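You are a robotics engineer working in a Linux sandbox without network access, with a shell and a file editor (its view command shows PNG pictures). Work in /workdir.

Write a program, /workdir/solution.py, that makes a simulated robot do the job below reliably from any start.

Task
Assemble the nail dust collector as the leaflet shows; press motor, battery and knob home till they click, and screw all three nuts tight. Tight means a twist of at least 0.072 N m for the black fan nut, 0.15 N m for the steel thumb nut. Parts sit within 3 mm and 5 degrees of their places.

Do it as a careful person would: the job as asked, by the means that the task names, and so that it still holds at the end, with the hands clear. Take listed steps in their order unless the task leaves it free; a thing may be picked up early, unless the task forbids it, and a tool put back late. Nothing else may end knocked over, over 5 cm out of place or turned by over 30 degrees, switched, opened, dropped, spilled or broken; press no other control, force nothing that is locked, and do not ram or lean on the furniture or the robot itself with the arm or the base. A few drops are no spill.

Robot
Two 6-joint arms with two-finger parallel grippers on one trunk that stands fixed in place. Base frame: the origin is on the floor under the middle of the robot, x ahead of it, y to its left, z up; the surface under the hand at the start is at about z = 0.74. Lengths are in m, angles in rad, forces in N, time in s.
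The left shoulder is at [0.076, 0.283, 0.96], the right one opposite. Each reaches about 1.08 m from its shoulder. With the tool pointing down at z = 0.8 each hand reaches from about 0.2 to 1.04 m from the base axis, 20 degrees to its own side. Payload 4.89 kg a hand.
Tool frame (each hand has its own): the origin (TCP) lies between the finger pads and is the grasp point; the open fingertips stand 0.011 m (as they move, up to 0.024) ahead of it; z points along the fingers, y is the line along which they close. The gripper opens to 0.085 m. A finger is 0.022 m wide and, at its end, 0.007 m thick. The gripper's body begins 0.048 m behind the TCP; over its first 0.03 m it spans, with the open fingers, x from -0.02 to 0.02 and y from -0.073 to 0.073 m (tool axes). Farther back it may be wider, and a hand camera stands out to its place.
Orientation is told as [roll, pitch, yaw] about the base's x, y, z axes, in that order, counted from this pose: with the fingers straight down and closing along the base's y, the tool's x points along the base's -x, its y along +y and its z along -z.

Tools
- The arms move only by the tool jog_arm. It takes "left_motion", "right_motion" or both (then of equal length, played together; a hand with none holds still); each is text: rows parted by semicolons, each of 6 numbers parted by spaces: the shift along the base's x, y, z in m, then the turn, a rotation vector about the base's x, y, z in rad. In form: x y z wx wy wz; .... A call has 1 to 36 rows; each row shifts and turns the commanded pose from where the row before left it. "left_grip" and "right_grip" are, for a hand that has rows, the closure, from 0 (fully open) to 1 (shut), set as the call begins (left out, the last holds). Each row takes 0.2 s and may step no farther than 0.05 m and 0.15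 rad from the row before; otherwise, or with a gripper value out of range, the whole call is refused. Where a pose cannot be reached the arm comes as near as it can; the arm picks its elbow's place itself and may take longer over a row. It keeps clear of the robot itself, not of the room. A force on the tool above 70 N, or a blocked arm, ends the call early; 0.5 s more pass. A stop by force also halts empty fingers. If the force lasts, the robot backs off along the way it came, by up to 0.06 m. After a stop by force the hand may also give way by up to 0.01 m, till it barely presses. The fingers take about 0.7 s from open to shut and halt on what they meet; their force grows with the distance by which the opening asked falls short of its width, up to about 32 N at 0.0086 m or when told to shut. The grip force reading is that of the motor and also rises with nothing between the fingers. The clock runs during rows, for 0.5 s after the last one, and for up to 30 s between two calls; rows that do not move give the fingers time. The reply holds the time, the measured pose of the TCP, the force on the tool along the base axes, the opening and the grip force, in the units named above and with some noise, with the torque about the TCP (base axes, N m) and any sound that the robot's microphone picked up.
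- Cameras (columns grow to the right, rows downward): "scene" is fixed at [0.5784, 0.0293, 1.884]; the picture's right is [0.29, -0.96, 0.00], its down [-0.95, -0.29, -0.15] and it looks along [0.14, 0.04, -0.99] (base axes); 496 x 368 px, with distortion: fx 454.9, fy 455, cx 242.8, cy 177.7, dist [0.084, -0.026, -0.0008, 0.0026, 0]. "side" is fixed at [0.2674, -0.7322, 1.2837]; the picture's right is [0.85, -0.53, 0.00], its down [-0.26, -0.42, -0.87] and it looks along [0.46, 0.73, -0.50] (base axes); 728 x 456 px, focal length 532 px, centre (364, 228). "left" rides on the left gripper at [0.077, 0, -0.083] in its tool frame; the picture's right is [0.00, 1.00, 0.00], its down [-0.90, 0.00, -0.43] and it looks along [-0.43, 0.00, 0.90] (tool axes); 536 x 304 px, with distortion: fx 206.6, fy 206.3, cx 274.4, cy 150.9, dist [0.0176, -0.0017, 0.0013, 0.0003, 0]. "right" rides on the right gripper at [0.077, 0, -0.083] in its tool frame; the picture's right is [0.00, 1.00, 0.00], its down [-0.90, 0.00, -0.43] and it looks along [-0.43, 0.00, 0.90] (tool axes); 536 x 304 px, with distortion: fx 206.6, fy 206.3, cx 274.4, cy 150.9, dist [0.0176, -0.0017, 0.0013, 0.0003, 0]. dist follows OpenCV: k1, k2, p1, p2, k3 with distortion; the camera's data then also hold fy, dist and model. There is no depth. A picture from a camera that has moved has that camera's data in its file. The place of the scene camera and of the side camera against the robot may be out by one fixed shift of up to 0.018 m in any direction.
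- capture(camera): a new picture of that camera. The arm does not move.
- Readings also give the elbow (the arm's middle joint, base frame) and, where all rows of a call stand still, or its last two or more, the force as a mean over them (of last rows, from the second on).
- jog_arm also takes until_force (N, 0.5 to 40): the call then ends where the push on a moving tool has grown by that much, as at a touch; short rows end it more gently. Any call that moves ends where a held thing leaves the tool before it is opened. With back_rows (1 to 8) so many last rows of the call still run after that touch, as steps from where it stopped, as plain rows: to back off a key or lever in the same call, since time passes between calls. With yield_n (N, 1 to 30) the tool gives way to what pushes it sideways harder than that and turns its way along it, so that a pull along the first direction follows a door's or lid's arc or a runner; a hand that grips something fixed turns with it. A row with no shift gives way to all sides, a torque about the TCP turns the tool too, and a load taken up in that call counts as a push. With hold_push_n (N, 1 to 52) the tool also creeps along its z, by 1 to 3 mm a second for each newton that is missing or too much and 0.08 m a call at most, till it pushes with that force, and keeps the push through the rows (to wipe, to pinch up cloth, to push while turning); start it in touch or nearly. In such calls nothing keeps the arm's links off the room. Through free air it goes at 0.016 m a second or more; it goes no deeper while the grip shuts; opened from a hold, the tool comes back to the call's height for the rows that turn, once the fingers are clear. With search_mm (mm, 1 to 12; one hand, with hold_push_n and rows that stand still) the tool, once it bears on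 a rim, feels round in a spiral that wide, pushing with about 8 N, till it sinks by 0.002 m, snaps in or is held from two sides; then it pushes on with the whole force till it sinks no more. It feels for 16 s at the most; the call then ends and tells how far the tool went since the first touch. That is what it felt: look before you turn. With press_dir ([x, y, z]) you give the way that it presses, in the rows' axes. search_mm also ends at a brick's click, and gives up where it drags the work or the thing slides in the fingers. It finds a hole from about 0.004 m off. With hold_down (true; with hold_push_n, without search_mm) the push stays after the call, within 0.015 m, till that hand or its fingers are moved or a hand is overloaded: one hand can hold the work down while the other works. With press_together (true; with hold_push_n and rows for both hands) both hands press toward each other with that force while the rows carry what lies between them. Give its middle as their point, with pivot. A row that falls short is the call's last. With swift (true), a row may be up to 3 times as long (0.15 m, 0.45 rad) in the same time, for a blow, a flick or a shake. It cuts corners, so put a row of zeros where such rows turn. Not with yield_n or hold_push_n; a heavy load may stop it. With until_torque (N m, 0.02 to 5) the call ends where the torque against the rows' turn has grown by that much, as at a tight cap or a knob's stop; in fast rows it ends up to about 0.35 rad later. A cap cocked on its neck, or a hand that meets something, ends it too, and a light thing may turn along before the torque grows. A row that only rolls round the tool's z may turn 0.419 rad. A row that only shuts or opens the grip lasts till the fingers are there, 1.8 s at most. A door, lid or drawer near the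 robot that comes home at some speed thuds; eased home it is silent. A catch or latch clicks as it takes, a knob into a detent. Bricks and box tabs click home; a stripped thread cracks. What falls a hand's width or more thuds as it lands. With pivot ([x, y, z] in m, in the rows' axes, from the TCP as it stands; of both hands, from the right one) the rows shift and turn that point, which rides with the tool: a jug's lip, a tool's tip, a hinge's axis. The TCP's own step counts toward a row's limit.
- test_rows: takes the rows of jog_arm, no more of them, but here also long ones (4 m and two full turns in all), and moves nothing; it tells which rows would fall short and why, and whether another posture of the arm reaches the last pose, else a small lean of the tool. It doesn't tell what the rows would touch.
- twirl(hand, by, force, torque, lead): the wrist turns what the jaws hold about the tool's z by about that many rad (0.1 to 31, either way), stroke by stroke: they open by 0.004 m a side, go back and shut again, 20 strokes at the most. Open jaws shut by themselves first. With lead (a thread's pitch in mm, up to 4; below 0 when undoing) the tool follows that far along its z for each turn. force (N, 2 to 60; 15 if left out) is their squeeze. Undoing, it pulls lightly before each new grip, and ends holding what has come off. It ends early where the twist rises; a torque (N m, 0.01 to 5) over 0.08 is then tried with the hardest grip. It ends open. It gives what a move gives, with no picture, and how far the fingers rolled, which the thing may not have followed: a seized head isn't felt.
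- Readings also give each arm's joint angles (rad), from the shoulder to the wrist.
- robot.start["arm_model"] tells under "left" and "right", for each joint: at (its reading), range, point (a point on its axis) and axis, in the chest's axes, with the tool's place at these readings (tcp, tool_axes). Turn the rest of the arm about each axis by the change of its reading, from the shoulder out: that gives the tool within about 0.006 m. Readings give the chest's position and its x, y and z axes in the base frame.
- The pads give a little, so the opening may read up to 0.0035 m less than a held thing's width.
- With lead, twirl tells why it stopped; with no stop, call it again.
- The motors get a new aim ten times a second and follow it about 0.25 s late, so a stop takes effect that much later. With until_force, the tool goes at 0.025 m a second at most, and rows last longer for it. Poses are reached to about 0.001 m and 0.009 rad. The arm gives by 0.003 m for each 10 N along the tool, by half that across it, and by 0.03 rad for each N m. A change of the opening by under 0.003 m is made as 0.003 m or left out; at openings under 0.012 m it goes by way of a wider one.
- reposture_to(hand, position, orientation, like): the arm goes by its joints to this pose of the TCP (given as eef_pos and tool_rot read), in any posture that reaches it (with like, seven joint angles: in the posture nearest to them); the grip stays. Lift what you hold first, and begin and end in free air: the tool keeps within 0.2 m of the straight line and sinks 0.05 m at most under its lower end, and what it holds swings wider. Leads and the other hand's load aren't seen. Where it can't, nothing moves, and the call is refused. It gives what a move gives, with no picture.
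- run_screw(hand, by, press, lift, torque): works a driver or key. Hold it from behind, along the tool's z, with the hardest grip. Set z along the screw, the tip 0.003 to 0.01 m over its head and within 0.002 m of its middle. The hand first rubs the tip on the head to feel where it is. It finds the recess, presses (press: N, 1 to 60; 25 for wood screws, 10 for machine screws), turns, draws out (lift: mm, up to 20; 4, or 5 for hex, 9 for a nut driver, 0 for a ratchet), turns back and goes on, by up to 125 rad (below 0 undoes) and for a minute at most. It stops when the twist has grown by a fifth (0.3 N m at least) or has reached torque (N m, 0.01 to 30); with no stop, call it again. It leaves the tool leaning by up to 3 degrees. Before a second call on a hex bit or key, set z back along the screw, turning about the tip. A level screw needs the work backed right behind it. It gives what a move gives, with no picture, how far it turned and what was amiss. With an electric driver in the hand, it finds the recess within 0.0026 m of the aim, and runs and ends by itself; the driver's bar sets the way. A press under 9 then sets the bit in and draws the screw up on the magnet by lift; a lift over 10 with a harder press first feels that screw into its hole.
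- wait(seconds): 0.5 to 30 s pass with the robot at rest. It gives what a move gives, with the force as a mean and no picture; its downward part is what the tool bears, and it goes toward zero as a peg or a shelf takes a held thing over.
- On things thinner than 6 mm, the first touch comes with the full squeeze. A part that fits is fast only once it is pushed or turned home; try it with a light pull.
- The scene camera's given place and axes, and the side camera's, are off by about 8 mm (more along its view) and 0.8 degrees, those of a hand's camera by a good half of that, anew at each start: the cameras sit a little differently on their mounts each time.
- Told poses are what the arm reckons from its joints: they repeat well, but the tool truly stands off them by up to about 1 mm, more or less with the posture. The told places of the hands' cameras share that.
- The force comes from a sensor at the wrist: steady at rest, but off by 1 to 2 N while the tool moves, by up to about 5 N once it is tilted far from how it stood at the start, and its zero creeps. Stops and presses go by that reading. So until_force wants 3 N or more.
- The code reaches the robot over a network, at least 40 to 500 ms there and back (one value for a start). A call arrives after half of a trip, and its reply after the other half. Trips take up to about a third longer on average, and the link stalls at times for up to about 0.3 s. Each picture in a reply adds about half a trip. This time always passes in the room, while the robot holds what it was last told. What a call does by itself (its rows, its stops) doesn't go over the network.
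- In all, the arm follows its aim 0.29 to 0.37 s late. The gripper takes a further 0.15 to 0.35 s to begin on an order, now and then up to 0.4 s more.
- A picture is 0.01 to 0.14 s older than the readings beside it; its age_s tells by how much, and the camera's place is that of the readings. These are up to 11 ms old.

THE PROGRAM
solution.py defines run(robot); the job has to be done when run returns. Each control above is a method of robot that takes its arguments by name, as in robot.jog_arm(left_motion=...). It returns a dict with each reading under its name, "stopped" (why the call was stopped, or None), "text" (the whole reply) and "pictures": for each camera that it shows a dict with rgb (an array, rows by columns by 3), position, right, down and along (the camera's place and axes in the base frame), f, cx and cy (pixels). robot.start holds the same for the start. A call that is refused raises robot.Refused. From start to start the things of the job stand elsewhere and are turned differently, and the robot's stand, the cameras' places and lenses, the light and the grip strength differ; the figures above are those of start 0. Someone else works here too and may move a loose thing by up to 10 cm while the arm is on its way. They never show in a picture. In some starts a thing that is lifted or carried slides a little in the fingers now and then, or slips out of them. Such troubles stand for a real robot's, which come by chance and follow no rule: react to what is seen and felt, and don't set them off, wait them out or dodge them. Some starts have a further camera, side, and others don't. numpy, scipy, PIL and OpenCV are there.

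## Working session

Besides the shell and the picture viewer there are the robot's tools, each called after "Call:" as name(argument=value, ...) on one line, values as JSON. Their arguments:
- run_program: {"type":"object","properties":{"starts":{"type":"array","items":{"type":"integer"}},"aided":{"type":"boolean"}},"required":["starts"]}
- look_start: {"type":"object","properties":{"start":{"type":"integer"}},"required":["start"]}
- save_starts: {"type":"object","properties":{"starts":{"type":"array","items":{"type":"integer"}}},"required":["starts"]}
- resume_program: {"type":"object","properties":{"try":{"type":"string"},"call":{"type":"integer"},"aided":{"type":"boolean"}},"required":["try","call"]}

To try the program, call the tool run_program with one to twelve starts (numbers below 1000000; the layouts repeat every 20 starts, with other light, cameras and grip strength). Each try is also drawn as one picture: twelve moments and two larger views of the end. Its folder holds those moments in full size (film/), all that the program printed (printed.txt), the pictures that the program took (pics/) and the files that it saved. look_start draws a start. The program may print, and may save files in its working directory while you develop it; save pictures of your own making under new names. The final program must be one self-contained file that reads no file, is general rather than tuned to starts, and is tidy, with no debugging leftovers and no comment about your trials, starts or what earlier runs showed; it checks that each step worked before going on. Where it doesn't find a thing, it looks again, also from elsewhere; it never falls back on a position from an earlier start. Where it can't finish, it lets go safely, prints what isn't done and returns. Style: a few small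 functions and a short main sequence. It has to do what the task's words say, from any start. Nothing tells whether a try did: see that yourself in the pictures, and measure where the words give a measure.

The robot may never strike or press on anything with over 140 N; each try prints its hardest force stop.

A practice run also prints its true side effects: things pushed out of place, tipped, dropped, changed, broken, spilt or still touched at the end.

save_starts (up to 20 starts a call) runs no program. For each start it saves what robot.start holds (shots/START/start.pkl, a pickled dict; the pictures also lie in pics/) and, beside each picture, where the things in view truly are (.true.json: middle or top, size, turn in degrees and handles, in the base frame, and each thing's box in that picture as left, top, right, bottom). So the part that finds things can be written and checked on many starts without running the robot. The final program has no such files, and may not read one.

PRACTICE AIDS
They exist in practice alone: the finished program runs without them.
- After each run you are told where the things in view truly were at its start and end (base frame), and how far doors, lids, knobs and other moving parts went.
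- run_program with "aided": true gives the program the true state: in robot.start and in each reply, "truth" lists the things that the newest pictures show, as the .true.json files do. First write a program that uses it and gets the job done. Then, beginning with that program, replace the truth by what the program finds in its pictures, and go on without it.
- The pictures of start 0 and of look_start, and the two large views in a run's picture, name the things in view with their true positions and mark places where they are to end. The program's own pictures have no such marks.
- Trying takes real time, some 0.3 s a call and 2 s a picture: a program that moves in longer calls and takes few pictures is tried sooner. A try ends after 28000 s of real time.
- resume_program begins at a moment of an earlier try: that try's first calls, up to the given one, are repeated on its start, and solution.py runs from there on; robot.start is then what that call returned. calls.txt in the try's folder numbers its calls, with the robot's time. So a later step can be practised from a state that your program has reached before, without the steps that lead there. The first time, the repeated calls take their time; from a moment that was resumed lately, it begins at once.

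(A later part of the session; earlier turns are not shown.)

Call:
run_program(starts=[63,64,65,66,67,68,69,70,71,72,73,74])

```text
start 63: the program ran to its end; ended at 1222 s after 630 calls; force stops 0; side effects: none; picture: runs/018_start63/film.png
truly, at the start (base frame, m): dust collector housing middle [0.66, 0.077, 0.79], turned -84.0 degrees; fan impeller middle [0.735, 0.314, 0.761], turned -90.0 degrees; pleated filter middle [0.764, 0.461, 0.76], turned -70.0 degrees; copper grille middle [0.713, -0.15, 0.764], turned -90.0 degrees; wrist pad middle [0.742, -0.306, 0.762], turned 96.0 degrees; fan motor middle [0.593, 0.267, 0.77], turned 100.0 degrees; black fan nut middle [0.613, 0.434, 0.755], turned -179.0 degrees; steel thumb nut middle [0.59, -0.158, 0.754], turned 176.0 degrees; steel thumb nut middle [0.47, -0.229, 0.747], turned 97.0 degrees; battery pack middle [0.52, -0.169, 0.767], turned -64.0 degrees; speed knob middle [0.601, 0.517, 0.754], turned 39.0 degrees; left dust collector parts board middle [0.673, 0.382, 0.744], turned -90.0 degrees; right dust collector parts board middle [0.673, -0.202, 0.744], turned -90.0 degrees
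truly, at the end (base frame, m): dust collector housing middle [0.659, 0.076, 0.79], turned -84.0 degrees; fan impeller middle [0.654, 0.118, 0.769], turned -84.0 degrees; pleated filter middle [0.655, 0.118, 0.813], turned -84.0 degrees; copper grille middle [0.654, 0.118, 0.826], turned 96.0 degrees; wrist pad middle [0.69, 0.007, 0.825], turned 96.0 degrees; fan motor middle [0.654, 0.118, 0.77], turned 96.0 degrees; black fan nut middle [0.654, 0.118, 0.789], turned -70.0 degrees; steel thumb nut middle [0.582, 0.11, 0.836], turned -133.0 degrees; steel thumb nut middle [0.727, 0.126, 0.836], turned -165.0 degrees; battery pack middle [0.69, 0.007, 0.802], turned -84.0 degrees; speed knob middle [0.612, -0.001, 0.818], turned 135.0 degrees; left dust collector parts board middle [0.673, 0.382, 0.744], turned -90.0 degrees; right dust collector parts board middle [0.673, -0.202, 0.744], turned -90.0 degrees
107@197 the impeller is not where it was; fan_nut [10, 14, 14]; thumb_nut [22, 25, 25]; thumb_nut [22, 25, 25]; END 1222 s, 630 calls, 117 views

start 64: the program ran to its end; ended at 1091 s after 638 calls; force stops 0; side effects: none; picture: runs/018_start64/film.png
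truly, at the start (base frame, m): dust collector housing middle [0.599, -0.005, 0.79], turned -89.0 degrees; fan impeller middle [0.685, 0.214, 0.761], turned -90.0 degrees; pleated filter middle [0.762, 0.371, 0.759], turned -139.0 degrees; copper grille middle [0.663, -0.25, 0.764], turned -90.0 degrees; wrist pad middle [0.642, -0.419, 0.762], turned 161.0 degrees; fan motor middle [0.54, 0.375, 0.77], turned 83.0 degrees; black fan nut middle [0.589, 0.222, 0.755], turned -21.0 degrees; steel thumb nut middle [0.532, -0.329, 0.754], turned -50.0 degrees; steel thumb nut middle [0.439, -0.29, 0.747], turned 0.0 degrees; battery pack middle [0.538, -0.22, 0.77], turned 10.0 degrees; speed knob middle [0.614, 0.341, 0.756], turned 13.0 degrees; left dust collector parts board middle [0.623, 0.282, 0.744], turned -90.0 degrees; right dust collector parts board middle [0.623, -0.302, 0.744], turned -90.0 degrees; dust collector leaflet middle [0.876, -0.025, 0.873], turned -90.0 degrees
truly, at the end (base frame, m): dust collector housing middle [0.596, -0.006, 0.79], turned -88.0 degrees; fan impeller middle [0.594, 0.036, 0.769], turned -88.0 degrees; pleated filter middle [0.594, 0.035, 0.813], turned -88.0 degrees; copper grille middle [0.594, 0.035, 0.826], turned 92.0 degrees; wrist pad middle [0.623, -0.077, 0.825], turned 93.0 degrees; fan motor middle [0.594, 0.036, 0.77], turned 93.0 degrees; black fan nut middle [0.594, 0.036, 0.789], turned 83.0 degrees; steel thumb nut middle [0.521, 0.033, 0.836], turned 67.0 degrees; steel thumb nut middle [0.667, 0.039, 0.836], turned 117.0 degrees; battery pack middle [0.623, -0.077, 0.802], turned 93.0 degrees; speed knob middle [0.544, -0.08, 0.818], turned 16.0 degrees; right dust collector parts board middle [0.623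, -0.302, 0.744], turned -90.0 degrees; left dust collector parts board middle [0.623, 0.282, 0.744], turned -90.0 degrees
fan_nut [12, 13, 15]; 245@421 the filter slipped out; thumb_nut [19, 20, 23]; thumb_nut [20, 21, 24]; END 1091 s, 638 calls, 108 views

start 65: the program ran to its end; ended at 1274 s after 717 calls; force stops 0; side effects: none; picture: runs/018_start65/film.png
truly, at the start (base frame, m): dust collector housing middle [0.672, 0.056, 0.79], turned -91.0 degrees; fan impeller middle [0.71, 0.284, 0.761], turned 2.0 degrees; pleated filter middle [0.773, 0.447, 0.76], turned 49.0 degrees; copper grille middle [0.713, -0.2, 0.764], turned -90.0 degrees; wrist pad middle [0.747, -0.385, 0.762], turned 144.0 degrees; fan motor middle [0.623, 0.435, 0.77], turned -76.0 degrees; black fan nut middle [0.593, 0.211, 0.755], turned -99.0 degrees; steel thumb nut middle [0.421, -0.249, 0.747], turned 55.0 degrees; steel thumb nut middle [0.535, -0.233, 0.751], turned -76.0 degrees; battery pack middle [0.499, -0.374, 0.759], turned 6.0 degrees; speed knob middle [0.61, 0.26, 0.756], turned -90.0 degrees; left dust collector parts board middle [0.673, 0.332, 0.744], turned -90.0 degrees; right dust collector parts board middle [0.673, -0.252, 0.744], turned -90.0 degrees
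truly, at the end (base frame, m): dust collector housing middle [0.671, 0.055, 0.79], turned -91.0 degrees; fan impeller middle [0.671, 0.097, 0.769], turned -3.0 degrees; pleated filter middle [0.671, 0.097, 0.813], turned 89.0 degrees; copper grille middle [0.672, 0.097, 0.826], turned -91.0 degrees; wrist pad middle [0.694, -0.018, 0.825], turned 89.0 degrees; fan motor middle [0.671, 0.097, 0.77], turned -92.0 degrees; black fan nut middle [0.671, 0.097, 0.789], turned 73.0 degrees; steel thumb nut middle [0.598, 0.098, 0.836], turned 157.0 degrees; steel thumb nut middle [0.744, 0.096, 0.836], turned 36.0 degrees; battery pack middle [0.694, -0.017, 0.803], turned 89.0 degrees; speed knob middle [0.615, -0.016, 0.818], turned -92.0 degrees; left dust collector parts board middle [0.673, 0.332, 0.744], turned -90.0 degrees; right dust collector parts board middle [0.674, -0.25, 0.744], turned -91.0 degrees
83@148 the motor slipped out; fan_nut [13, 14, 15]; 332@593 the thumb_nut slipped out; thumb_nut [26, 27, 29]; thumb_nut [24, 24, 25]; END 1274 s, 717 calls, 133 views

start 66: the program ran to its end; ended at 1193 s after 657 calls; force stops 0; side effects: none; picture: runs/018_start66/film.png
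truly, at the start (base frame, m): dust collector housing middle [0.648, -0.026, 0.79], turned -92.0 degrees; fan impeller middle [0.723, 0.21, 0.761], turned -89.0 degrees; pleated filter middle [0.732, 0.381, 0.76], turned -131.0 degrees; copper grille middle [0.713, -0.25, 0.764], turned -90.0 degrees; wrist pad middle [0.76, -0.438, 0.762], turned 146.0 degrees; fan motor middle [0.604, 0.284, 0.77], turned -12.0 degrees; black fan nut middle [0.626, 0.149, 0.755], turned -12.0 degrees; steel thumb nut middle [0.417, -0.239, 0.747], turned 93.0 degrees; steel thumb nut middle [0.465, -0.228, 0.747], turned 65.0 degrees; battery pack middle [0.571, -0.456, 0.766], turned 83.0 degrees; speed knob middle [0.573, 0.401, 0.756], turned -77.0 degrees; left dust collector parts board middle [0.66, 0.277, 0.744], turned -89.0 degrees; right dust collector parts board middle [0.673, -0.302, 0.744], turned -90.0 degrees; dust collector leaflet middle [0.926, -0.018, 0.873], turned -89.0 degrees
truly, at the end (base frame, m): dust collector housing middle [0.647, -0.027, 0.79], turned -91.0 degrees; fan impeller middle [0.647, 0.015, 0.769], turned -91.0 degrees; pleated filter middle [0.647, 0.015, 0.813], turned -91.0 degrees; copper grille middle [0.647, 0.015, 0.826], turned -91.0 degrees; wrist pad middle [0.67, -0.1, 0.825], turned 89.0 degrees; fan motor middle [0.647, 0.015, 0.77], turned -1.0 degrees; black fan nut middle [0.647, 0.015, 0.789], turned 33.0 degrees; steel thumb nut middle [0.72, 0.014, 0.836], turned -163.0 degrees; steel thumb nut middle [0.574, 0.016, 0.836], turned -133.0 degrees; battery pack middle [0.67, -0.099, 0.802], turned 89.0 degrees; speed knob middle [0.591, -0.098, 0.818], turned -74.0 degrees; left dust collector parts board middle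 [0.66, 0.277, 0.744], turned -89.0 degrees; right dust collector parts board middle [0.673, -0.302, 0.744], turned -90.0 degrees
fan_nut [14, 16, 18]; 305@556 the thumb_nut slipped out; thumb_nut [22, 22, 25]; 432@775 the thumb_nut is not where it was; thumb_nut [22, 25, 27]; END 1193 s, 657 calls, 117 views

start 67: the program ran to its end; ended at 1362 s after 702 calls; force stops 0; side effects: none; picture: runs/018_start67/film.png
truly, at the start (base frame, m): dust collector housing middle [0.631, 0.0, 0.79], turned -81.0 degrees; fan impeller middle [0.678, 0.21, 0.761], turned -90.0 degrees; pleated filter middle [0.747, 0.386, 0.76], turned -29.0 degrees; copper grille middle [0.663, -0.25, 0.764], turned -90.0 degrees; wrist pad middle [0.727, -0.442, 0.761], turned -27.0 degrees; fan motor middle [0.542, 0.423, 0.767], turned -9.0 degrees; black fan nut middle [0.603, 0.376, 0.755], turned -53.0 degrees; steel thumb nut middle [0.533, -0.291, 0.754], turned 13.0 degrees; steel thumb nut middle [0.484, -0.288, 0.751], turned -121.0 degrees; battery pack middle [0.436, -0.454, 0.762], turned 43.0 degrees; speed knob middle [0.576, 0.224, 0.756], turned 131.0 degrees; left dust collector parts board middle [0.616, 0.277, 0.744], turned -90.0 degrees; right dust collector parts board middle [0.623, -0.302, 0.744], turned -90.0 degrees; square teal gel bottle middle [0.744, -0.322, 1.5], turned -90.0 degrees
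truly, at the end (base frame, m): dust collector housing middle [0.629, -0.001, 0.79], turned -80.0 degrees; fan impeller middle [0.621, 0.04, 0.769], turned -82.0 degrees; pleated filter middle [0.622, 0.04, 0.813], turned -80.0 degrees; copper grille middle [0.622, 0.04, 0.826], turned -80.0 degrees; wrist pad middle [0.665, -0.068, 0.825], turned -81.0 degrees; fan motor middle [0.621, 0.04, 0.77], turned 8.0 degrees; black fan nut middle [0.621, 0.04, 0.789], turned 62.0 degrees; steel thumb nut middle [0.55, 0.027, 0.836], turned 138.0 degrees; steel thumb nut middle [0.693, 0.053, 0.836], turned -5.0 degrees; battery pack middle [0.665, -0.068, 0.802], turned 99.0 degrees; speed knob middle [0.587, -0.082, 0.818], turned 133.0 degrees; right dust collector parts board middle [0.623, -0.302, 0.744], turned -90.0 degrees; left dust collector parts board middle [0.616, 0.277, 0.744], turned -90.0 degrees
83@167 the motor slipped out; fan_nut [12, 12, 15]; 277@535 the filter slipped out; thumb_nut [19, 22, 23]; thumb_nut [18, 20, 25]; END 1362 s, 702 calls, 124 views

start 68: the program ran to its end; ended at 2271 s after 1252 calls; force stops 0; side effects: none; picture: runs/018_start68/film.png
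truly, at the start (base frame, m): dust collector housing middle [0.625, -0.013, 0.79], turned -87.0 degrees; fan impeller middle [0.664, 0.186, 0.761], turned -67.0 degrees; pleated filter middle [0.682, 0.36, 0.76], turned -116.0 degrees; copper grille middle [0.646, -0.243, 0.764], turned -89.0 degrees; wrist pad middle [0.659, -0.4, 0.762], turned 15.0 degrees; fan motor middle [0.539, 0.329, 0.77], turned -111.0 degrees; black fan nut middle [0.561, 0.252, 0.755], turned -30.0 degrees; steel thumb nut middle [0.433, -0.335, 0.747], turned 145.0 degrees; steel thumb nut middle [0.491, -0.306, 0.754], turned 150.0 degrees; battery pack middle [0.456, -0.394, 0.767], turned 88.0 degrees; speed knob middle [0.541, 0.208, 0.756], turned -89.0 degrees; left dust collector parts board middle [0.616, 0.279, 0.744], turned -89.0 degrees; right dust collector parts board middle [0.606, -0.296, 0.744], turned -89.0 degrees; dust collector leaflet middle [0.872, -0.1, 0.873], turned -90.0 degrees
truly, at the end (base frame, m): dust collector housing middle [0.618, -0.012, 0.79], turned -85.0 degrees; fan impeller middle [0.614, 0.031, 0.769], turned -41.0 degrees; pleated filter middle [0.614, 0.03, 0.813], turned -85.0 degrees; copper grille middle [0.615, 0.03, 0.826], turned -85.0 degrees; wrist pad middle [0.648, -0.081, 0.825], turned 95.0 degrees; fan motor middle [0.614, 0.03, 0.77], turned -85.0 degrees; black fan nut middle [0.614, 0.03, 0.789], turned 58.0 degrees; steel thumb nut middle [0.687, 0.036, 0.836], turned 56.0 degrees; steel thumb nut middle [0.542, 0.024, 0.836], turned -97.0 degrees; battery pack middle [0.648, -0.082, 0.802], turned 95.0 degrees; speed knob middle [0.569, -0.088, 0.818], turned -88.0 degrees; right dust collector parts board middle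 [0.606, -0.296, 0.744], turned -89.0 degrees; left dust collector parts board middle [0.616, 0.279, 0.744], turned -89.0 degrees
84@139 the motor slipped out; fan_nut [10, 11, 13]; thumb_nut [24, 25, 28]; 427@762 the thumb_nut slipped out; 455@816 the thumb_nut can't be reached: the fingers met something; 529@958 the thumb_nut is not where it was; 555@1007 the thumb_nut slides over the thread; 691@1247 the thumb_nut slides over the thread; 777@1406 the thumb_nut slides over the thread; 863@1564 the thumb_nut slides over the thread; 956@1742 the thumb_nut slides over the thread; thumb_nut [21, 23, 26]; END 2271 s, 1252 calls, 277 views

start 69: the program ran to its end; ended at 1312 s after 678 calls; force stops 0; side effects: none; picture: runs/018_start69/film.png
truly, at the start (base frame, m): dust collector housing middle [0.707, -0.027, 0.79], turned -87.0 degrees; fan impeller middle [0.785, 0.214, 0.761], turned -90.0 degrees; pleated filter middle [0.827, 0.422, 0.759], turned -85.0 degrees; copper grille middle [0.754, -0.248, 0.764], turned -177.0 degrees; wrist pad middle [0.795, -0.435, 0.762], turned -128.0 degrees; fan motor middle [0.682, 0.309, 0.77], turned -178.0 degrees; black fan nut middle [0.64, 0.419, 0.751], turned -43.0 degrees; steel thumb nut middle [0.63, -0.337, 0.754], turned 138.0 degrees; steel thumb nut middle [0.585, -0.391, 0.751], turned 49.0 degrees; battery pack middle [0.623, -0.465, 0.766], turned 27.0 degrees; speed knob middle [0.674, 0.163, 0.756], turned -95.0 degrees; left dust collector parts board middle [0.723, 0.282, 0.744], turned -90.0 degrees; right dust collector parts board middle [0.723, -0.302, 0.744], turned -90.0 degrees
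truly, at the end (base frame, m): dust collector housing middle [0.706, -0.028, 0.79], turned -87.0 degrees; fan impeller middle [0.704, 0.014, 0.769], turned -88.0 degrees; pleated filter middle [0.704, 0.014, 0.813], turned 93.0 degrees; copper grille middle [0.704, 0.014, 0.826], turned 93.0 degrees; wrist pad middle [0.733, -0.099, 0.825], turned -87.0 degrees; fan motor middle [0.703, 0.015, 0.77], turned -178.0 degrees; black fan nut middle [0.703, 0.015, 0.789], turned -15.0 degrees; steel thumb nut middle [0.631, 0.011, 0.836], turned -110.0 degrees; steel thumb nut middle [0.776, 0.018, 0.836], turned 155.0 degrees; battery pack middle [0.734, -0.098, 0.802], turned 93.0 degrees; speed knob middle [0.655, -0.102, 0.818], turned -91.0 degrees; right dust collector parts board middle [0.723, -0.302, 0.744], turned -90.0 degrees; left dust collector parts board middle [0.723, 0.282, 0.744], turned -90.0 degrees
107@205 the impeller is not where it was; fan_nut [11, 11, 14]; thumb_nut [20, 23, 30]; thumb_nut [22, 26, 34]; END 1312 s, 678 calls, 127 views

start 70: the program ran to its end; ended at 1075 s after 602 calls; force stops 0; side effects: none; picture: runs/018_start70/film.png
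truly, at the start (base frame, m): dust collector housing middle [0.629, -0.018, 0.79], turned -93.0 degrees; fan impeller middle [0.561, 0.232, 0.761], turned -20.0 degrees; pleated filter middle [0.745, 0.366, 0.76], turned 117.0 degrees; copper grille middle [0.663, -0.25, 0.764], turned -90.0 degrees; wrist pad middle [0.75, -0.405, 0.762], turned 24.0 degrees; fan motor middle [0.57, 0.347, 0.77], turned 37.0 degrees; black fan nut middle [0.623, 0.396, 0.755], turned 171.0 degrees; steel thumb nut middle [0.453, -0.456, 0.747], turned -171.0 degrees; steel thumb nut middle [0.547, -0.252, 0.754], turned -167.0 degrees; battery pack middle [0.431, -0.238, 0.762], turned 84.0 degrees; speed knob middle [0.627, 0.325, 0.756], turned 91.0 degrees; left dust collector parts board middle [0.623, 0.282, 0.744], turned -90.0 degrees; right dust collector parts board middle [0.623, -0.302, 0.744], turned -90.0 degrees; dust collector leaflet middle [0.88, -0.023, 0.873], turned -90.0 degrees
truly, at the end (base frame, m): dust collector housing middle [0.626, -0.02, 0.79], turned -92.0 degrees; fan impeller middle [0.627, 0.022, 0.769], turned -2.0 degrees; pleated filter middle [0.628, 0.022, 0.813], turned 88.0 degrees; copper grille middle [0.628, 0.022, 0.826], turned 88.0 degrees; wrist pad middle [0.648, -0.093, 0.825], turned 88.0 degrees; fan motor middle [0.627, 0.022, 0.77], turned -2.0 degrees; black fan nut middle [0.627, 0.022, 0.789], turned -77.0 degrees; steel thumb nut middle [0.7, 0.02, 0.836], turned -67.0 degrees; steel thumb nut middle [0.554, 0.024, 0.836], turned -37.0 degrees; battery pack middle [0.648, -0.093, 0.802], turned 89.0 degrees; speed knob middle [0.569, -0.091, 0.818], turned 89.0 degrees; right dust collector parts board middle [0.623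, -0.302, 0.744], turned -90.0 degrees; left dust collector parts board middle [0.623, 0.282, 0.744], turned -90.0 degrees
fan_nut [14, 15, 17]; 305@538 the thumb_nut slipped out; thumb_nut [23, 23, 28]; thumb_nut [26, 27, 28]; END 1075 s, 602 calls, 108 views

start 71: the program ran to its end; ended at 1179 s after 646 calls; force stops 0; side effects: none; picture: runs/018_start71/film.png
truly, at the start (base frame, m): dust collector housing middle [0.6, -0.03, 0.79], turned -88.0 degrees; fan impeller middle [0.691, 0.185, 0.761], turned 11.0 degrees; pleated filter middle [0.684, 0.404, 0.76], turned -41.0 degrees; copper grille middle [0.656, -0.244, 0.764], turned -89.0 degrees; wrist pad middle [0.643, -0.402, 0.762], turned 168.0 degrees; fan motor middle [0.547, 0.352, 0.77], turned -90.0 degrees; black fan nut middle [0.58, 0.243, 0.755], turned -134.0 degrees; steel thumb nut middle [0.501, -0.234, 0.754], turned -1.0 degrees; steel thumb nut middle [0.509, -0.432, 0.753], turned -89.0 degrees; battery pack middle [0.378, -0.267, 0.762], turned -3.0 degrees; speed knob middle [0.571, 0.182, 0.756], turned 156.0 degrees; right dust collector parts board middle [0.617, -0.296, 0.744], turned -89.0 degrees; left dust collector parts board middle [0.622, 0.282, 0.744], turned -90.0 degrees; dust collector leaflet middle [0.883, -0.026, 0.873], turned -89.0 degrees
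truly, at the end (base frame, m): dust collector housing middle [0.599, -0.032, 0.79], turned -88.0 degrees; fan impeller middle [0.597, 0.01, 0.769], turned 2.0 degrees; pleated filter middle [0.598, 0.01, 0.813], turned -88.0 degrees; copper grille middle [0.598, 0.01, 0.826], turned -88.0 degrees; wrist pad middle [0.626, -0.104, 0.825], turned 92.0 degrees; fan motor middle [0.598, 0.01, 0.77], turned -89.0 degrees; black fan nut middle [0.598, 0.01, 0.789], turned -26.0 degrees; steel thumb nut middle [0.525, 0.007, 0.836], turned 115.0 degrees; steel thumb nut middle [0.671, 0.013, 0.836], turned -59.0 degrees; battery pack middle [0.626, -0.103, 0.802], turned -88.0 degrees; speed knob middle [0.548, -0.106, 0.818], turned 159.0 degrees; right dust collector parts board middle [0.62, -0.292, 0.744], turned -88.0 degrees; left dust collector parts board middle [0.622, 0.282, 0.744], turned -90.0 degrees
fan_nut [11, 12, 13]; thumb_nut [23, 24, 27]; thumb_nut [22, 24, 24]; 598@1093 the knob is not where it was; END 1179 s, 646 calls, 115 views

start 72: the program ran to its end; ended at 1236 s after 643 calls; force stops 0; side effects: none; picture: runs/018_start72/film.png
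truly, at the start (base frame, m): dust collector housing middle [0.67, 0.033, 0.79], turned -84.0 degrees; fan impeller middle [0.735, 0.264, 0.761], turned -90.0 degrees; pleated filter middle [0.801, 0.445, 0.76], turned -53.0 degrees; copper grille middle [0.713, -0.2, 0.764], turned -90.0 degrees; wrist pad middle [0.712, -0.391, 0.761], turned 93.0 degrees; fan motor middle [0.598, 0.447, 0.77], turned -11.0 degrees; black fan nut middle [0.637, 0.356, 0.755], turned 28.0 degrees; steel thumb nut middle [0.467, -0.226, 0.747], turned -147.0 degrees; steel thumb nut middle [0.537, -0.332, 0.752], turned -83.0 degrees; battery pack middle [0.567, -0.407, 0.766], turned 79.0 degrees; speed knob middle [0.59, 0.34, 0.756], turned -2.0 degrees; right dust collector parts board middle [0.673, -0.252, 0.744], turned -90.0 degrees; left dust collector parts board middle [0.673, 0.332, 0.744], turned -90.0 degrees; square teal gel bottle middle [0.794, -0.272, 1.5], turned -90.0 degrees; square brown gel bottle middle [0.794, -0.334, 1.5], turned -90.0 degrees; right polish display parts board middle [0.898, -0.232, 1.464], turned -90.0 degrees
truly, at the end (base frame, m): dust collector housing middle [0.667, 0.033, 0.79], turned -83.0 degrees; fan impeller middle [0.662, 0.074, 0.769], turned -84.0 degrees; pleated filter middle [0.663, 0.074, 0.813], turned -83.0 degrees; copper grille middle [0.663, 0.074, 0.826], turned 97.0 degrees; wrist pad middle [0.699, -0.037, 0.825], turned 97.0 degrees; fan motor middle [0.662, 0.074, 0.77], turned 7.0 degrees; black fan nut middle [0.662, 0.074, 0.789], turned 138.0 degrees; steel thumb nut middle [0.735, 0.083, 0.836], turned -29.0 degrees; steel thumb nut middle [0.59, 0.066, 0.836], turned 35.0 degrees; battery pack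 middle [0.7, -0.036, 0.802], turned 97.0 degrees; speed knob middle [0.621, -0.045, 0.818], turned 0.0 degrees; left dust collector parts board middle [0.673, 0.332, 0.744], turned -90.0 degrees; right dust collector parts board middle [0.676, -0.249, 0.744], turned -91.0 degrees
fan_nut [14, 15, 15]; thumb_nut [20, 22, 24]; thumb_nut [23, 24, 25]; END 1236 s, 643 calls, 110 views

start 73: the program ran to its end; ended at 1165 s after 574 calls; force stops 0; side effects: none; picture: runs/018_start73/film.png
truly, at the start (base frame, m): dust collector housing middle [0.67, -0.021, 0.79], turned -95.0 degrees; fan impeller middle [0.723, 0.214, 0.761], turned -92.0 degrees; pleated filter middle [0.779, 0.405, 0.76], turned -179.0 degrees; copper grille middle [0.713, -0.25, 0.764], turned -90.0 degrees; wrist pad middle [0.698, -0.441, 0.761], turned 99.0 degrees; fan motor middle [0.589, 0.414, 0.77], turned -113.0 degrees; black fan nut middle [0.626, 0.313, 0.755], turned -116.0 degrees; steel thumb nut middle [0.498, -0.24, 0.747], turned 79.0 degrees; steel thumb nut middle [0.567, -0.423, 0.754], turned 28.0 degrees; battery pack middle [0.41, -0.259, 0.762], turned -6.0 degrees; speed knob middle [0.615, 0.204, 0.756], turned -179.0 degrees; right dust collector parts board middle [0.673, -0.302, 0.744], turned -90.0 degrees; left dust collector parts board middle [0.664, 0.284, 0.744], turned -92.0 degrees
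truly, at the end (base frame, m): dust collector housing middle [0.668, -0.022, 0.79], turned -95.0 degrees; fan impeller middle [0.671, 0.02, 0.769], turned -95.0 degrees; pleated filter middle [0.671, 0.02, 0.813], turned -95.0 degrees; copper grille middle [0.671, 0.021, 0.826], turned 85.0 degrees; wrist pad middle [0.686, -0.096, 0.825], turned 85.0 degrees; fan motor middle [0.671, 0.021, 0.77], turned -95.0 degrees; black fan nut middle [0.671, 0.021, 0.789], turned 1.0 degrees; steel thumb nut middle [0.744, 0.014, 0.836], turned -170.0 degrees; steel thumb nut middle [0.599, 0.026, 0.836], turned 137.0 degrees; battery pack middle [0.686, -0.095, 0.802], turned -95.0 degrees; speed knob middle [0.608, -0.089, 0.818], turned -178.0 degrees; left dust collector parts board middle [0.664, 0.284, 0.744], turned -92.0 degrees; right dust collector parts board middle [0.673, -0.302, 0.744], turned -90.0 degrees
fan_nut [11, 11, 11]; thumb_nut [26, 33, 36]; thumb_nut [22, 26, 31]; END 1164 s, 574 calls, 102 views

start 74: the program ran to its end; ended at 1275 s after 702 calls; force stops 0; side effects: none; picture: runs/018_start74/film.png
truly, at the start (base frame, m): dust collector housing middle [0.653, 0.054, 0.79], turned -89.0 degrees; fan impeller middle [0.716, 0.254, 0.761], turned -95.0 degrees; pleated filter middle [0.806, 0.444, 0.76], turned 64.0 degrees; copper grille middle [0.713, -0.2, 0.764], turned -90.0 degrees; wrist pad middle [0.773, -0.365, 0.762], turned 8.0 degrees; fan motor middle [0.595, 0.459, 0.77], turned 102.0 degrees; black fan nut middle [0.634, 0.27, 0.755], turned -130.0 degrees; steel thumb nut middle [0.492, -0.348, 0.747], turned -32.0 degrees; steel thumb nut middle [0.465, -0.399, 0.747], turned 108.0 degrees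; battery pack middle [0.484, -0.166, 0.762], turned -153.0 degrees; speed knob middle [0.672, 0.429, 0.756], turned 49.0 degrees; left dust collector parts board middle [0.66, 0.327, 0.744], turned -95.0 degrees; right dust collector parts board middle [0.673, -0.252, 0.744], turned -90.0 degrees; dust collector leaflet middle [0.923, 0.114, 0.873], turned -89.0 degrees
truly, at the end (base frame, m): dust collector housing middle [0.651, 0.053, 0.79], turned -89.0 degrees; fan impeller middle [0.651, 0.095, 0.769], turned -89.0 degrees; pleated filter middle [0.651, 0.095, 0.813], turned 91.0 degrees; copper grille middle [0.65, 0.095, 0.826], turned -89.0 degrees; wrist pad middle [0.677, -0.019, 0.825], turned 91.0 degrees; steel thumb nut middle [0.723, 0.097, 0.836], turned 95.0 degrees; steel thumb nut middle [0.578, 0.093, 0.836], turned -136.0 degrees; battery pack middle [0.677, -0.018, 0.802], turned -89.0 degrees; speed knob middle [0.598, -0.02, 0.818], turned -11.0 degrees; left dust collector parts board middle [0.66, 0.327, 0.744], turned -95.0 degrees; right dust collector parts board middle [0.673, -0.252, 0.744], turned -90.0 degrees
fan_nut [16, 18, 21]; thumb_nut [22, 25, 26]; 412@753 the thumb_nut slipped out; thumb_nut [23, 27, 27]; 624@1139 the knob slipped out; END 1275 s, 702 calls, 124 views
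```

```bash
cd /workdir; ls runs | tail -13; cat lg stp; cat dev/summ.py; ls runs/018_start68 | grep -v view | head -20
```

```text
017_start39
018_start63
018_start64
018_start65
018_start66
018_start67
018_start68
018_start69
018_start70
018_start71
018_start72
018_start73
018_start74
#!/bin/bash
# lg run from to  (call numbers)
awk -v a=$2 -v b=$3 '{ if (match($0,/^[0-9]+@/)) n=substr($0,1,RLENGTH-1)+0; if (n>=a && n<=b) print }' /workdir/runs/$1/log.txt | sed "s/ cpu[0-9]*//; s/{'until_torque': 0.08}/roll/; s/{'until_force': /feel{/; s/'hold_push_n': /push /; s/  */ /g" | cut -c1-${W:-190}
#!/bin/bash
# stp run stepindex(1..10)
awk -v k=$2 '/install =====/{n++} n==k' /workdir/runs/$1/log.txt | sed "s/ cpu[0-9]*//; s/{'until_torque': 0.08}/roll/; s/{'until_force': /feel{/; s/'hold_push_n': /push /; s/; the commanded pose is now the measured one//; s/  */ /g" | cut -c1-${W:-200}
import sys,glob,re
for run in sorted(glob.glob('/workdir/runs/%s_*'%sys.argv[1])):
    out=[]; step=''; cur=''
    for l in open(run+'/log.txt'):
        m=re.search(r'install =+ (\w+)',l)
        if m: out.append(cur); cur=m.group(1)[:3]+':'
        m=re.search(r'bring_in -> .* off \[(.*?)\]',l)
        if m: cur+='(%s)'%','.join(m.group(1).split())
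        if 'search_mm' in l: cur+='S'
        if 'HEARD' in l: cur+=''.join({'pop':'P','snap':'s'}.get(w,'['+w+']') for w in re.findall(r'[a-z]+',l.split('HEARD')[1].split(' r')[0])[:3])
        if 'TROUBLE' in l: cur+='!'
        if 'set_down' in l: cur+='D'
        if 'until_torque' in l: cur+='.'
    out.append(cur); print(run[-2:],' '.join(out))
calls.txt
film
film.png
log.txt
pics
printed.txt
solution.py
```

```bash
cd /workdir; awk -F@ '$1>=400 && $1<=800' runs/018_start68/log.txt | cut -c1-260 | grep -v "until_torque" | head -120
```

```text
401@720 tighten -> True zero -0.005 [18, 25, 28, 20, 24] v75 cpu0
407@728 refit_housing -> True [627.4 -10.2 740. ] y-85.2 t0.0 ['0.31', '0.38'] v77 cpu0
407@728 in_place -> [-0.2 -1.2  0. ] y-2.9 t3.3 m0.23 v77 cpu0
407@728 install =========== thumb_nut
417@743 search -> thumb_nut [ 433.6 -335.1  740. ] y0.6 t0.0 s0.59 v80 cpu1
417@743 inspect -> right thumb_nut [ 433.6 -335.1  740. ] y0.6 t0.0 s0.59 v80 cpu1
417@743 best_grasp -> price 1 sq 1 wall 828 str 263 [ 433.6 -335.1  766.3] head -1.04 tilt 0.00 w24 o40 room {'board': 9.9} v80 cpu0
422@752     r {'until_force': 6} [ 434.1 -335.5  766.5] yaw -1.03 F [ 0.4 -0.1  0.8] T [1. 6. 2.] w 40.4 ff 0  
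424@754 take -> w 23.6 held [ -0.3   0.  -26.5] y60.0 t0.0 v81 cpu0
426@760     r {} [ 582.8 -121.9  884.3] yaw 0.89 F [ 0.1 -0.2  0.5] T [4. 0. 1.] w 0.0 ff 25  r16 the held thing left the tool; the commanded pose is now the measured one
427@762 TROUBLE the thumb_nut slipped out thumb_nut [ 582.7 -122.3  857.9] y111.0 t0.1 s0.00
432@768 refit_housing -> True [627.4 -10.2 740. ] y-85.2 t0.0 ['0.28', '0.39'] v83 cpu0
438@778 search -> thumb_nut [543.6  40.5 816.2] y-101.2 t31.8 s0.52 v86 cpu3
444@790 search -> thumb_nut [542.5  40.2 816.7] y-102.2 t29.9 s0.18 v89 cpu3
450@805 search -> thumb_nut [546.2  14.6 758.3] y-176.2 t89.0 s0.39 v92 cpu3
450@805 inspect -> right thumb_nut [546.2  14.6 758.3] y-176.2 t89.0 s0.39 v92 cpu10
450@805 best_grasp -> price 95 sq 0 wall 505 str 435 [520.3  13.  774.5] head 0.06 tilt 0.55 w23 o39 room {'housing': 1.1} v92 cpu1
455@816     r {'until_force': 6} [512.4  13.1 787. ] yaw 0.07 F [-1.4 -1.2  0.4] T [ 8.  1. 11.] w 38.8 ff 0  r8 touch
455@816 TROUBLE the thumb_nut can't be reached: the fingers met something
463@832 refit_housing -> True [626.8 -11.4 740. ] y-85.4 t0.0 ['0.29', '0.34'] v95 cpu0
469@845 search -> thumb_nut [545.9  14.2 757.5] y-175.7 t92.7 s0.27 v98 cpu3
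476@858 search -> thumb_nut [679.3  43.3 841.2] y-74.9 t96.4 s0.46 v101 cpu3
483@876 search -> thumb_nut [678.6  43.6 840.1] y-76.9 t97.9 s0.05 v104 cpu4
489@888 search -> thumb_nut [678.5  43.8 839.7] y-67.9 t93.9 s0.03 v107 cpu4
489@888 inspect -> left None v107 cpu14
514@922 take_stock -> leaflet [ 774.5 -100.   740. ] y-90.4 t0.0 s0.34
518@935 refit_housing -> True [627.6 -10.2 740. ] y-85.2 t0.0 ['0.30', '0.39'] v121 cpu0
525@948 search -> thumb_nut [ 562.2 -152.1  740. ] y1.0 t0.0 s0.58 v124 cpu4
525@948 inspect -> right thumb_nut [ 562.2 -152.1  740. ] y1.0 t0.0 s0.58 v124 cpu4
525@948 best_grasp -> price 10 sq 1 wall 642 str 456 [ 562.2 -152.1  766.3] head -1.55 tilt 0.00 w24 o40 room {'housing': 8.1, 'board': 2.7} v124 cpu0
529@958 TROUBLE the thumb_nut is not where it was
536@970 refit_housing -> True [627.4 -10.3 740. ] y-85.3 t0.0 ['0.29', '0.40'] v127 cpu0
542@982 search -> thumb_nut [ 562.6 -152.2  740. ] y-0.1 t0.0 s0.58 v130 cpu3
542@982 inspect -> right thumb_nut [ 562.6 -152.2  740. ] y-0.1 t0.0 s0.58 v130 cpu3
542@982 best_grasp -> price 11 sq 1 wall 699 str 456 [ 562.6 -152.2  766.3] head 1.57 tilt 0.00 w24 o40 room {'housing': 8.7, 'board': 2.2} v130 cpu0
547@993     r {'until_force': 6} [ 562.1 -150.8  766. ] yaw 1.57 F [ 0.3 -0.3  0.6] T [4. 4. 2.] w 40.0 ff 0  
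549@996 take -> w 24.0 held [ -0.1   0.  -26.2] y-90.0 t0.0 v131 cpu0
552@1001 check_load v132 was 0.17 slid 0.17 dz -0.1 free 0.28 d [-1.1  0.9  1.1] t11.4
552@1001 refit_housing -> True [627.4 -10.3 740. ] y-85.2 t0.0 ['0.27', '0.30', '0.40'] v132 cpu0
555@1007     r {'until_force': 5} [697.5  37.5 864.1] yaw 2.35 F [ 2.8 -0.1  2.3] T [ 0. -3.  3.] w 24.0 ff 35  
555@1007 bring_in -> goal [696.6  37.7 866.2] off [ 0.9 -0.2 -2.1] v132 cpu0
555@1007 TROUBLE the thumb_nut slides over the thread
556@1008 set_down right
556@1008 free_spot -> [419.   -0.3 740. ] v132 cpu0
560@1020     r {'until_force': 4} [431.1 -19.2 768.6] yaw -1.00 F [-1.3 -1.2 -1.6] T [ 24.  -8. -19.] w 24.0 ff 36  
568@1034 refit_housing -> True [627.3 -10.  740. ] y-85.2 t0.0 ['0.27', '0.38'] v134 cpu0
578@1048 search -> thumb_nut [546.4 -23.7 759.9] y80.9 t90.0 s0.53 v137 cpu1
584@1057 search -> thumb_nut [429.4 -17.6 751.6] y128.6 t96.9 s0.42 v140 cpu3
594@1074 search -> thumb_nut [540.5  48.8 760.5] y84.3 t85.2 s0.44 v143 cpu1
600@1083 search -> thumb_nut [428.8 -16.7 749.7] y129.3 t90.1 s0.54 v146 cpu3
600@1083 inspect -> right None v146 cpu8
625@1116 take_stock -> leaflet [ 774.5 -100.   740. ] y-90.4 t0.0 s0.34
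636@1139 search -> thumb_nut [544.   28.7 761.1] y107.5 t89.7 s0.47 v161 cpu1
642@1149 search -> thumb_nut [428.5 -16.6 750.5] y125.6 t90.9 s0.49 v164 cpu3
652@1165 search -> thumb_nut [421.7  -6.8 750.6] y-54.7 t83.4 s0.51 v167 cpu1
652@1165 inspect -> right thumb_nut [421.7  -6.8 750.6] y-54.7 t83.4 s0.51 v167 cpu5
652@1165 best_grasp -> price 32 sq 0 wall 565 str 419 [428.9 -17.2 768.1] head 2.18 tilt 0.35 w23 o39 room {} v167 cpu0
657@1176     r {'until_force': 6} [428.3 -17.2 767.7] yaw 2.17 F [-0.3  0.   0.3] T [ 0. -6.  0.] w 38.8 ff 0  
659@1179 take -> w 23.6 held [  5.6  -0.  -20.8] y-179.3 t63.3 v168 cpu0
659@1179 set_down right
659@1179 free_spot -> [418.9  -0.  740. ] v168 cpu0
663@1191     r {'until_force': 4} [426.  -11.9 764. ] yaw -1.00 F [-1.3 -1.1 -0.3] T [ 20. -11. -21.] w 23.6 ff 36  r12 touch
677@1213 search -> thumb_nut [420.2  -1.9 740. ] y124.1 t0.0 s0.63 v171 cpu0
677@1213 inspect -> right thumb_nut [420.2  -1.9 740. ] y124.1 t0.0 s0.63 v171 cpu0
677@1213 best_grasp -> price 0 sq 1 wall 518 str 438 [420.2  -1.9 766.3] head 0.07 tilt 0.00 w24 o40 room {} v171 cpu0
682@1220     r {'until_force': 6} [421.   -1.8 766. ] yaw 0.07 F [-0.3 -0.1  0.5] T [ 0. -5.  2.] w 40.4 ff 0  
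684@1222 take -> w 23.6 held [ -0.5   0.  -25.9] y120.0 t0.0 v172 cpu0
687@1228 check_load v173 was 0.32 slid 0.51 dz 0.8 free 0.57 d [-1.3  1.2 -0.7] t3.1
687@1228 refit_housing -> True [627.3 -10.1 740. ] y-85.2 t0.0 ['0.28', '0.27', '0.37'] v173 cpu0
690@1233     r {'until_force': 5} [696.5  38.9 865.9] yaw 2.35 F [0.3 0.1 2. ] T [-6.  1.  1.] w 23.6 ff 36  r7 touch
691@1247     r {'hold_push_n': 5, 'search_mm': 4} [701.3  35.6 855.9] yaw 2.35 F [-0.4  0.   1.2] T [-6. -9.  2.] w 23.6 ff 36  r10 it sank and bears again, or is held from two sides; the commanded pose is now the measured one the right tool went since the fir
691@1247 bring_in -> goal [696.3  38.2 855.9] off [ 5.  -2.6  0. ] v173 cpu0
691@1247 TROUBLE the thumb_nut slides over the thread
692@1249 set_down right
692@1249 free_spot -> [418.9  -0.1 740. ] v173 cpu0
695@1258     r {'until_force': 4} [410.1  -0.5 768.8] yaw 0.00 F [-0.4 -1.6  1.3] T [16.  5. 13.] w 23.6 ff 36  r13 touch
703@1271 refit_housing -> True [627.5 -10.2 740. ] y-85.2 t0.0 ['0.28', '0.40'] v175 cpu0
713@1285 search -> thumb_nut [425.    3.2 753.3] y0.0 t180.0 s0.65 v178 cpu0
713@1285 inspect -> right thumb_nut [425.    3.2 753.3] y0.0 t180.0 s0.65 v178 cpu0
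713@1285 best_grasp -> price 230 sq 0 wall 509 str 382 [416.    4.1 769. ] head -0.10 tilt 0.55 w23 o39 room {} v178 cpu0
718@1293     r {'until_force': 6} [415.8   4.5 768.6] yaw -0.11 F [-0.1 -1.7  1.5] T [16.  9. 14.] w 39.2 ff 0  
720@1296 take -> w 24.0 held [  0.   -0.  -17.8] y30.0 t148.5 v179 cpu0
720@1296 set_down right
720@1296 free_spot -> [419.1  -0.2 740. ] v179 cpu0
724@1305     r {'until_force': 4} [430.2 -16.2 765.1] yaw -1.00 F [-0.9 -1.2 -0.7] T [ 21.  -8. -20.] w 24.0 ff 36  r12 touch
738@1327 search -> thumb_nut [422.4  -8.8 752.9] y121.8 t98.1 s0.48 v182 cpu1
738@1327 inspect -> right thumb_nut [422.4  -8.8 752.9] y121.8 t98.1 s0.48 v182 cpu1
738@1327 best_grasp -> price 43 sq 0 wall 453 str 485 [415.4   1.6 769.3] head -0.97 tilt 0.55 w23 o39 room {} v182 cpu0
743@1336     r {'until_force': 6} [414.8   1.8 769.7] yaw -0.97 F [ 0.1 -0.1  2.2] T [10. 11.  4.] w 38.4 ff 0  
745@1339 take -> w 23.6 held [  1.9  -0.  -20.9] y177.9 t66.6 v183 cpu0
745@1339 set_down right
745@1339 free_spot -> [419.1  -0.2 740. ] v183 cpu0
749@1348     r {'until_force': 4} [427.5 -13.5 764.1] yaw -1.00 F [-1.1 -1.  -0.9] T [ 19.  -9. -19.] w 23.6 ff 36  r12 touch
763@1369 search -> thumb_nut [420.7  -1.8 740. ] y0.1 t0.0 s0.66 v186 cpu0
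763@1369 inspect -> right thumb_nut [420.7  -1.8 740. ] y0.1 t0.0 s0.66 v186 cpu0
763@1369 best_grasp -> price 0 sq 1 wall 519 str 438 [420.7  -1.8 766.3] head 0.00 tilt 0.00 w24 o40 room {} v186 cpu0
768@1376     r {'until_force': 6} [421.1  -1.6 766.3] yaw 0.00 F [ 0.3 -0.3  1.4] T [2. 4. 2.] w 40.0 ff 0  
770@1379 take -> w 24.0 held [ -0.5   0.  -26.2] y0.0 t0.0 v187 cpu0
773@1385 check_load v188 was 0.23 slid 0.49 dz 1.5 free 0.58 d [-0.7  0.9  0.8] t4.0
773@1385 refit_housing -> True [627.4 -10.2 740. ] y-85.3 t0.0 ['0.28', '0.29', '0.39'] v188 cpu0
776@1390     r {'until_force': 5} [696.3  37.9 866.1] yaw 2.36 F [0.3 0.2 1.6] T [-3.  0.  2.] w 24.0 ff 36  r7 touch
777@1406     r {'hold_push_n': 5, 'search_mm': 4} [701.5  35.7 856.4] yaw 2.36 F [ 0.9 -0.8  1.5] T [8. 2. 1.] w 24.0 ff 35  r10 it sank and bears again, or is held from two sides; the commanded pose is now the measured one the right tool went since the first 
777@1406 bring_in -> goal [696.4  38.  856.2] off [ 5.1 -2.3  0.2] v188 cpu0
777@1406 TROUBLE the thumb_nut slides over the thread
778@1407 set_down right
778@1407 free_spot -> [419.   -0.2 740. ] v188 cpu0
781@1417     r {'until_force': 4} [409.4  -0.5 769. ] yaw 0.01 F [ 0.1 -1.7  1.7] T [18. 11. 14.] w 24.0 ff 36  r13 touch
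789@1430 refit_housing -> True [627.4 -10.2 740. ] y-85.1 t0.0 ['0.27', '0.40'] v190 cpu0
799@1444 search -> thumb_nut [417.8  -1.3 753.3] y0.0 t180.0 s0.64 v193 cpu0
799@1444 inspect -> right thumb_nut [417.8  -1.3 753.3] y0.0 t180.0 s0.64 v193 cpu0
799@1444 best_grasp -> price 230 sq 0 wall 518 str 365 [408.8  -1.1 769. ] head -0.02 tilt 0.55 w23 o39 room {} v193 cpu0
```

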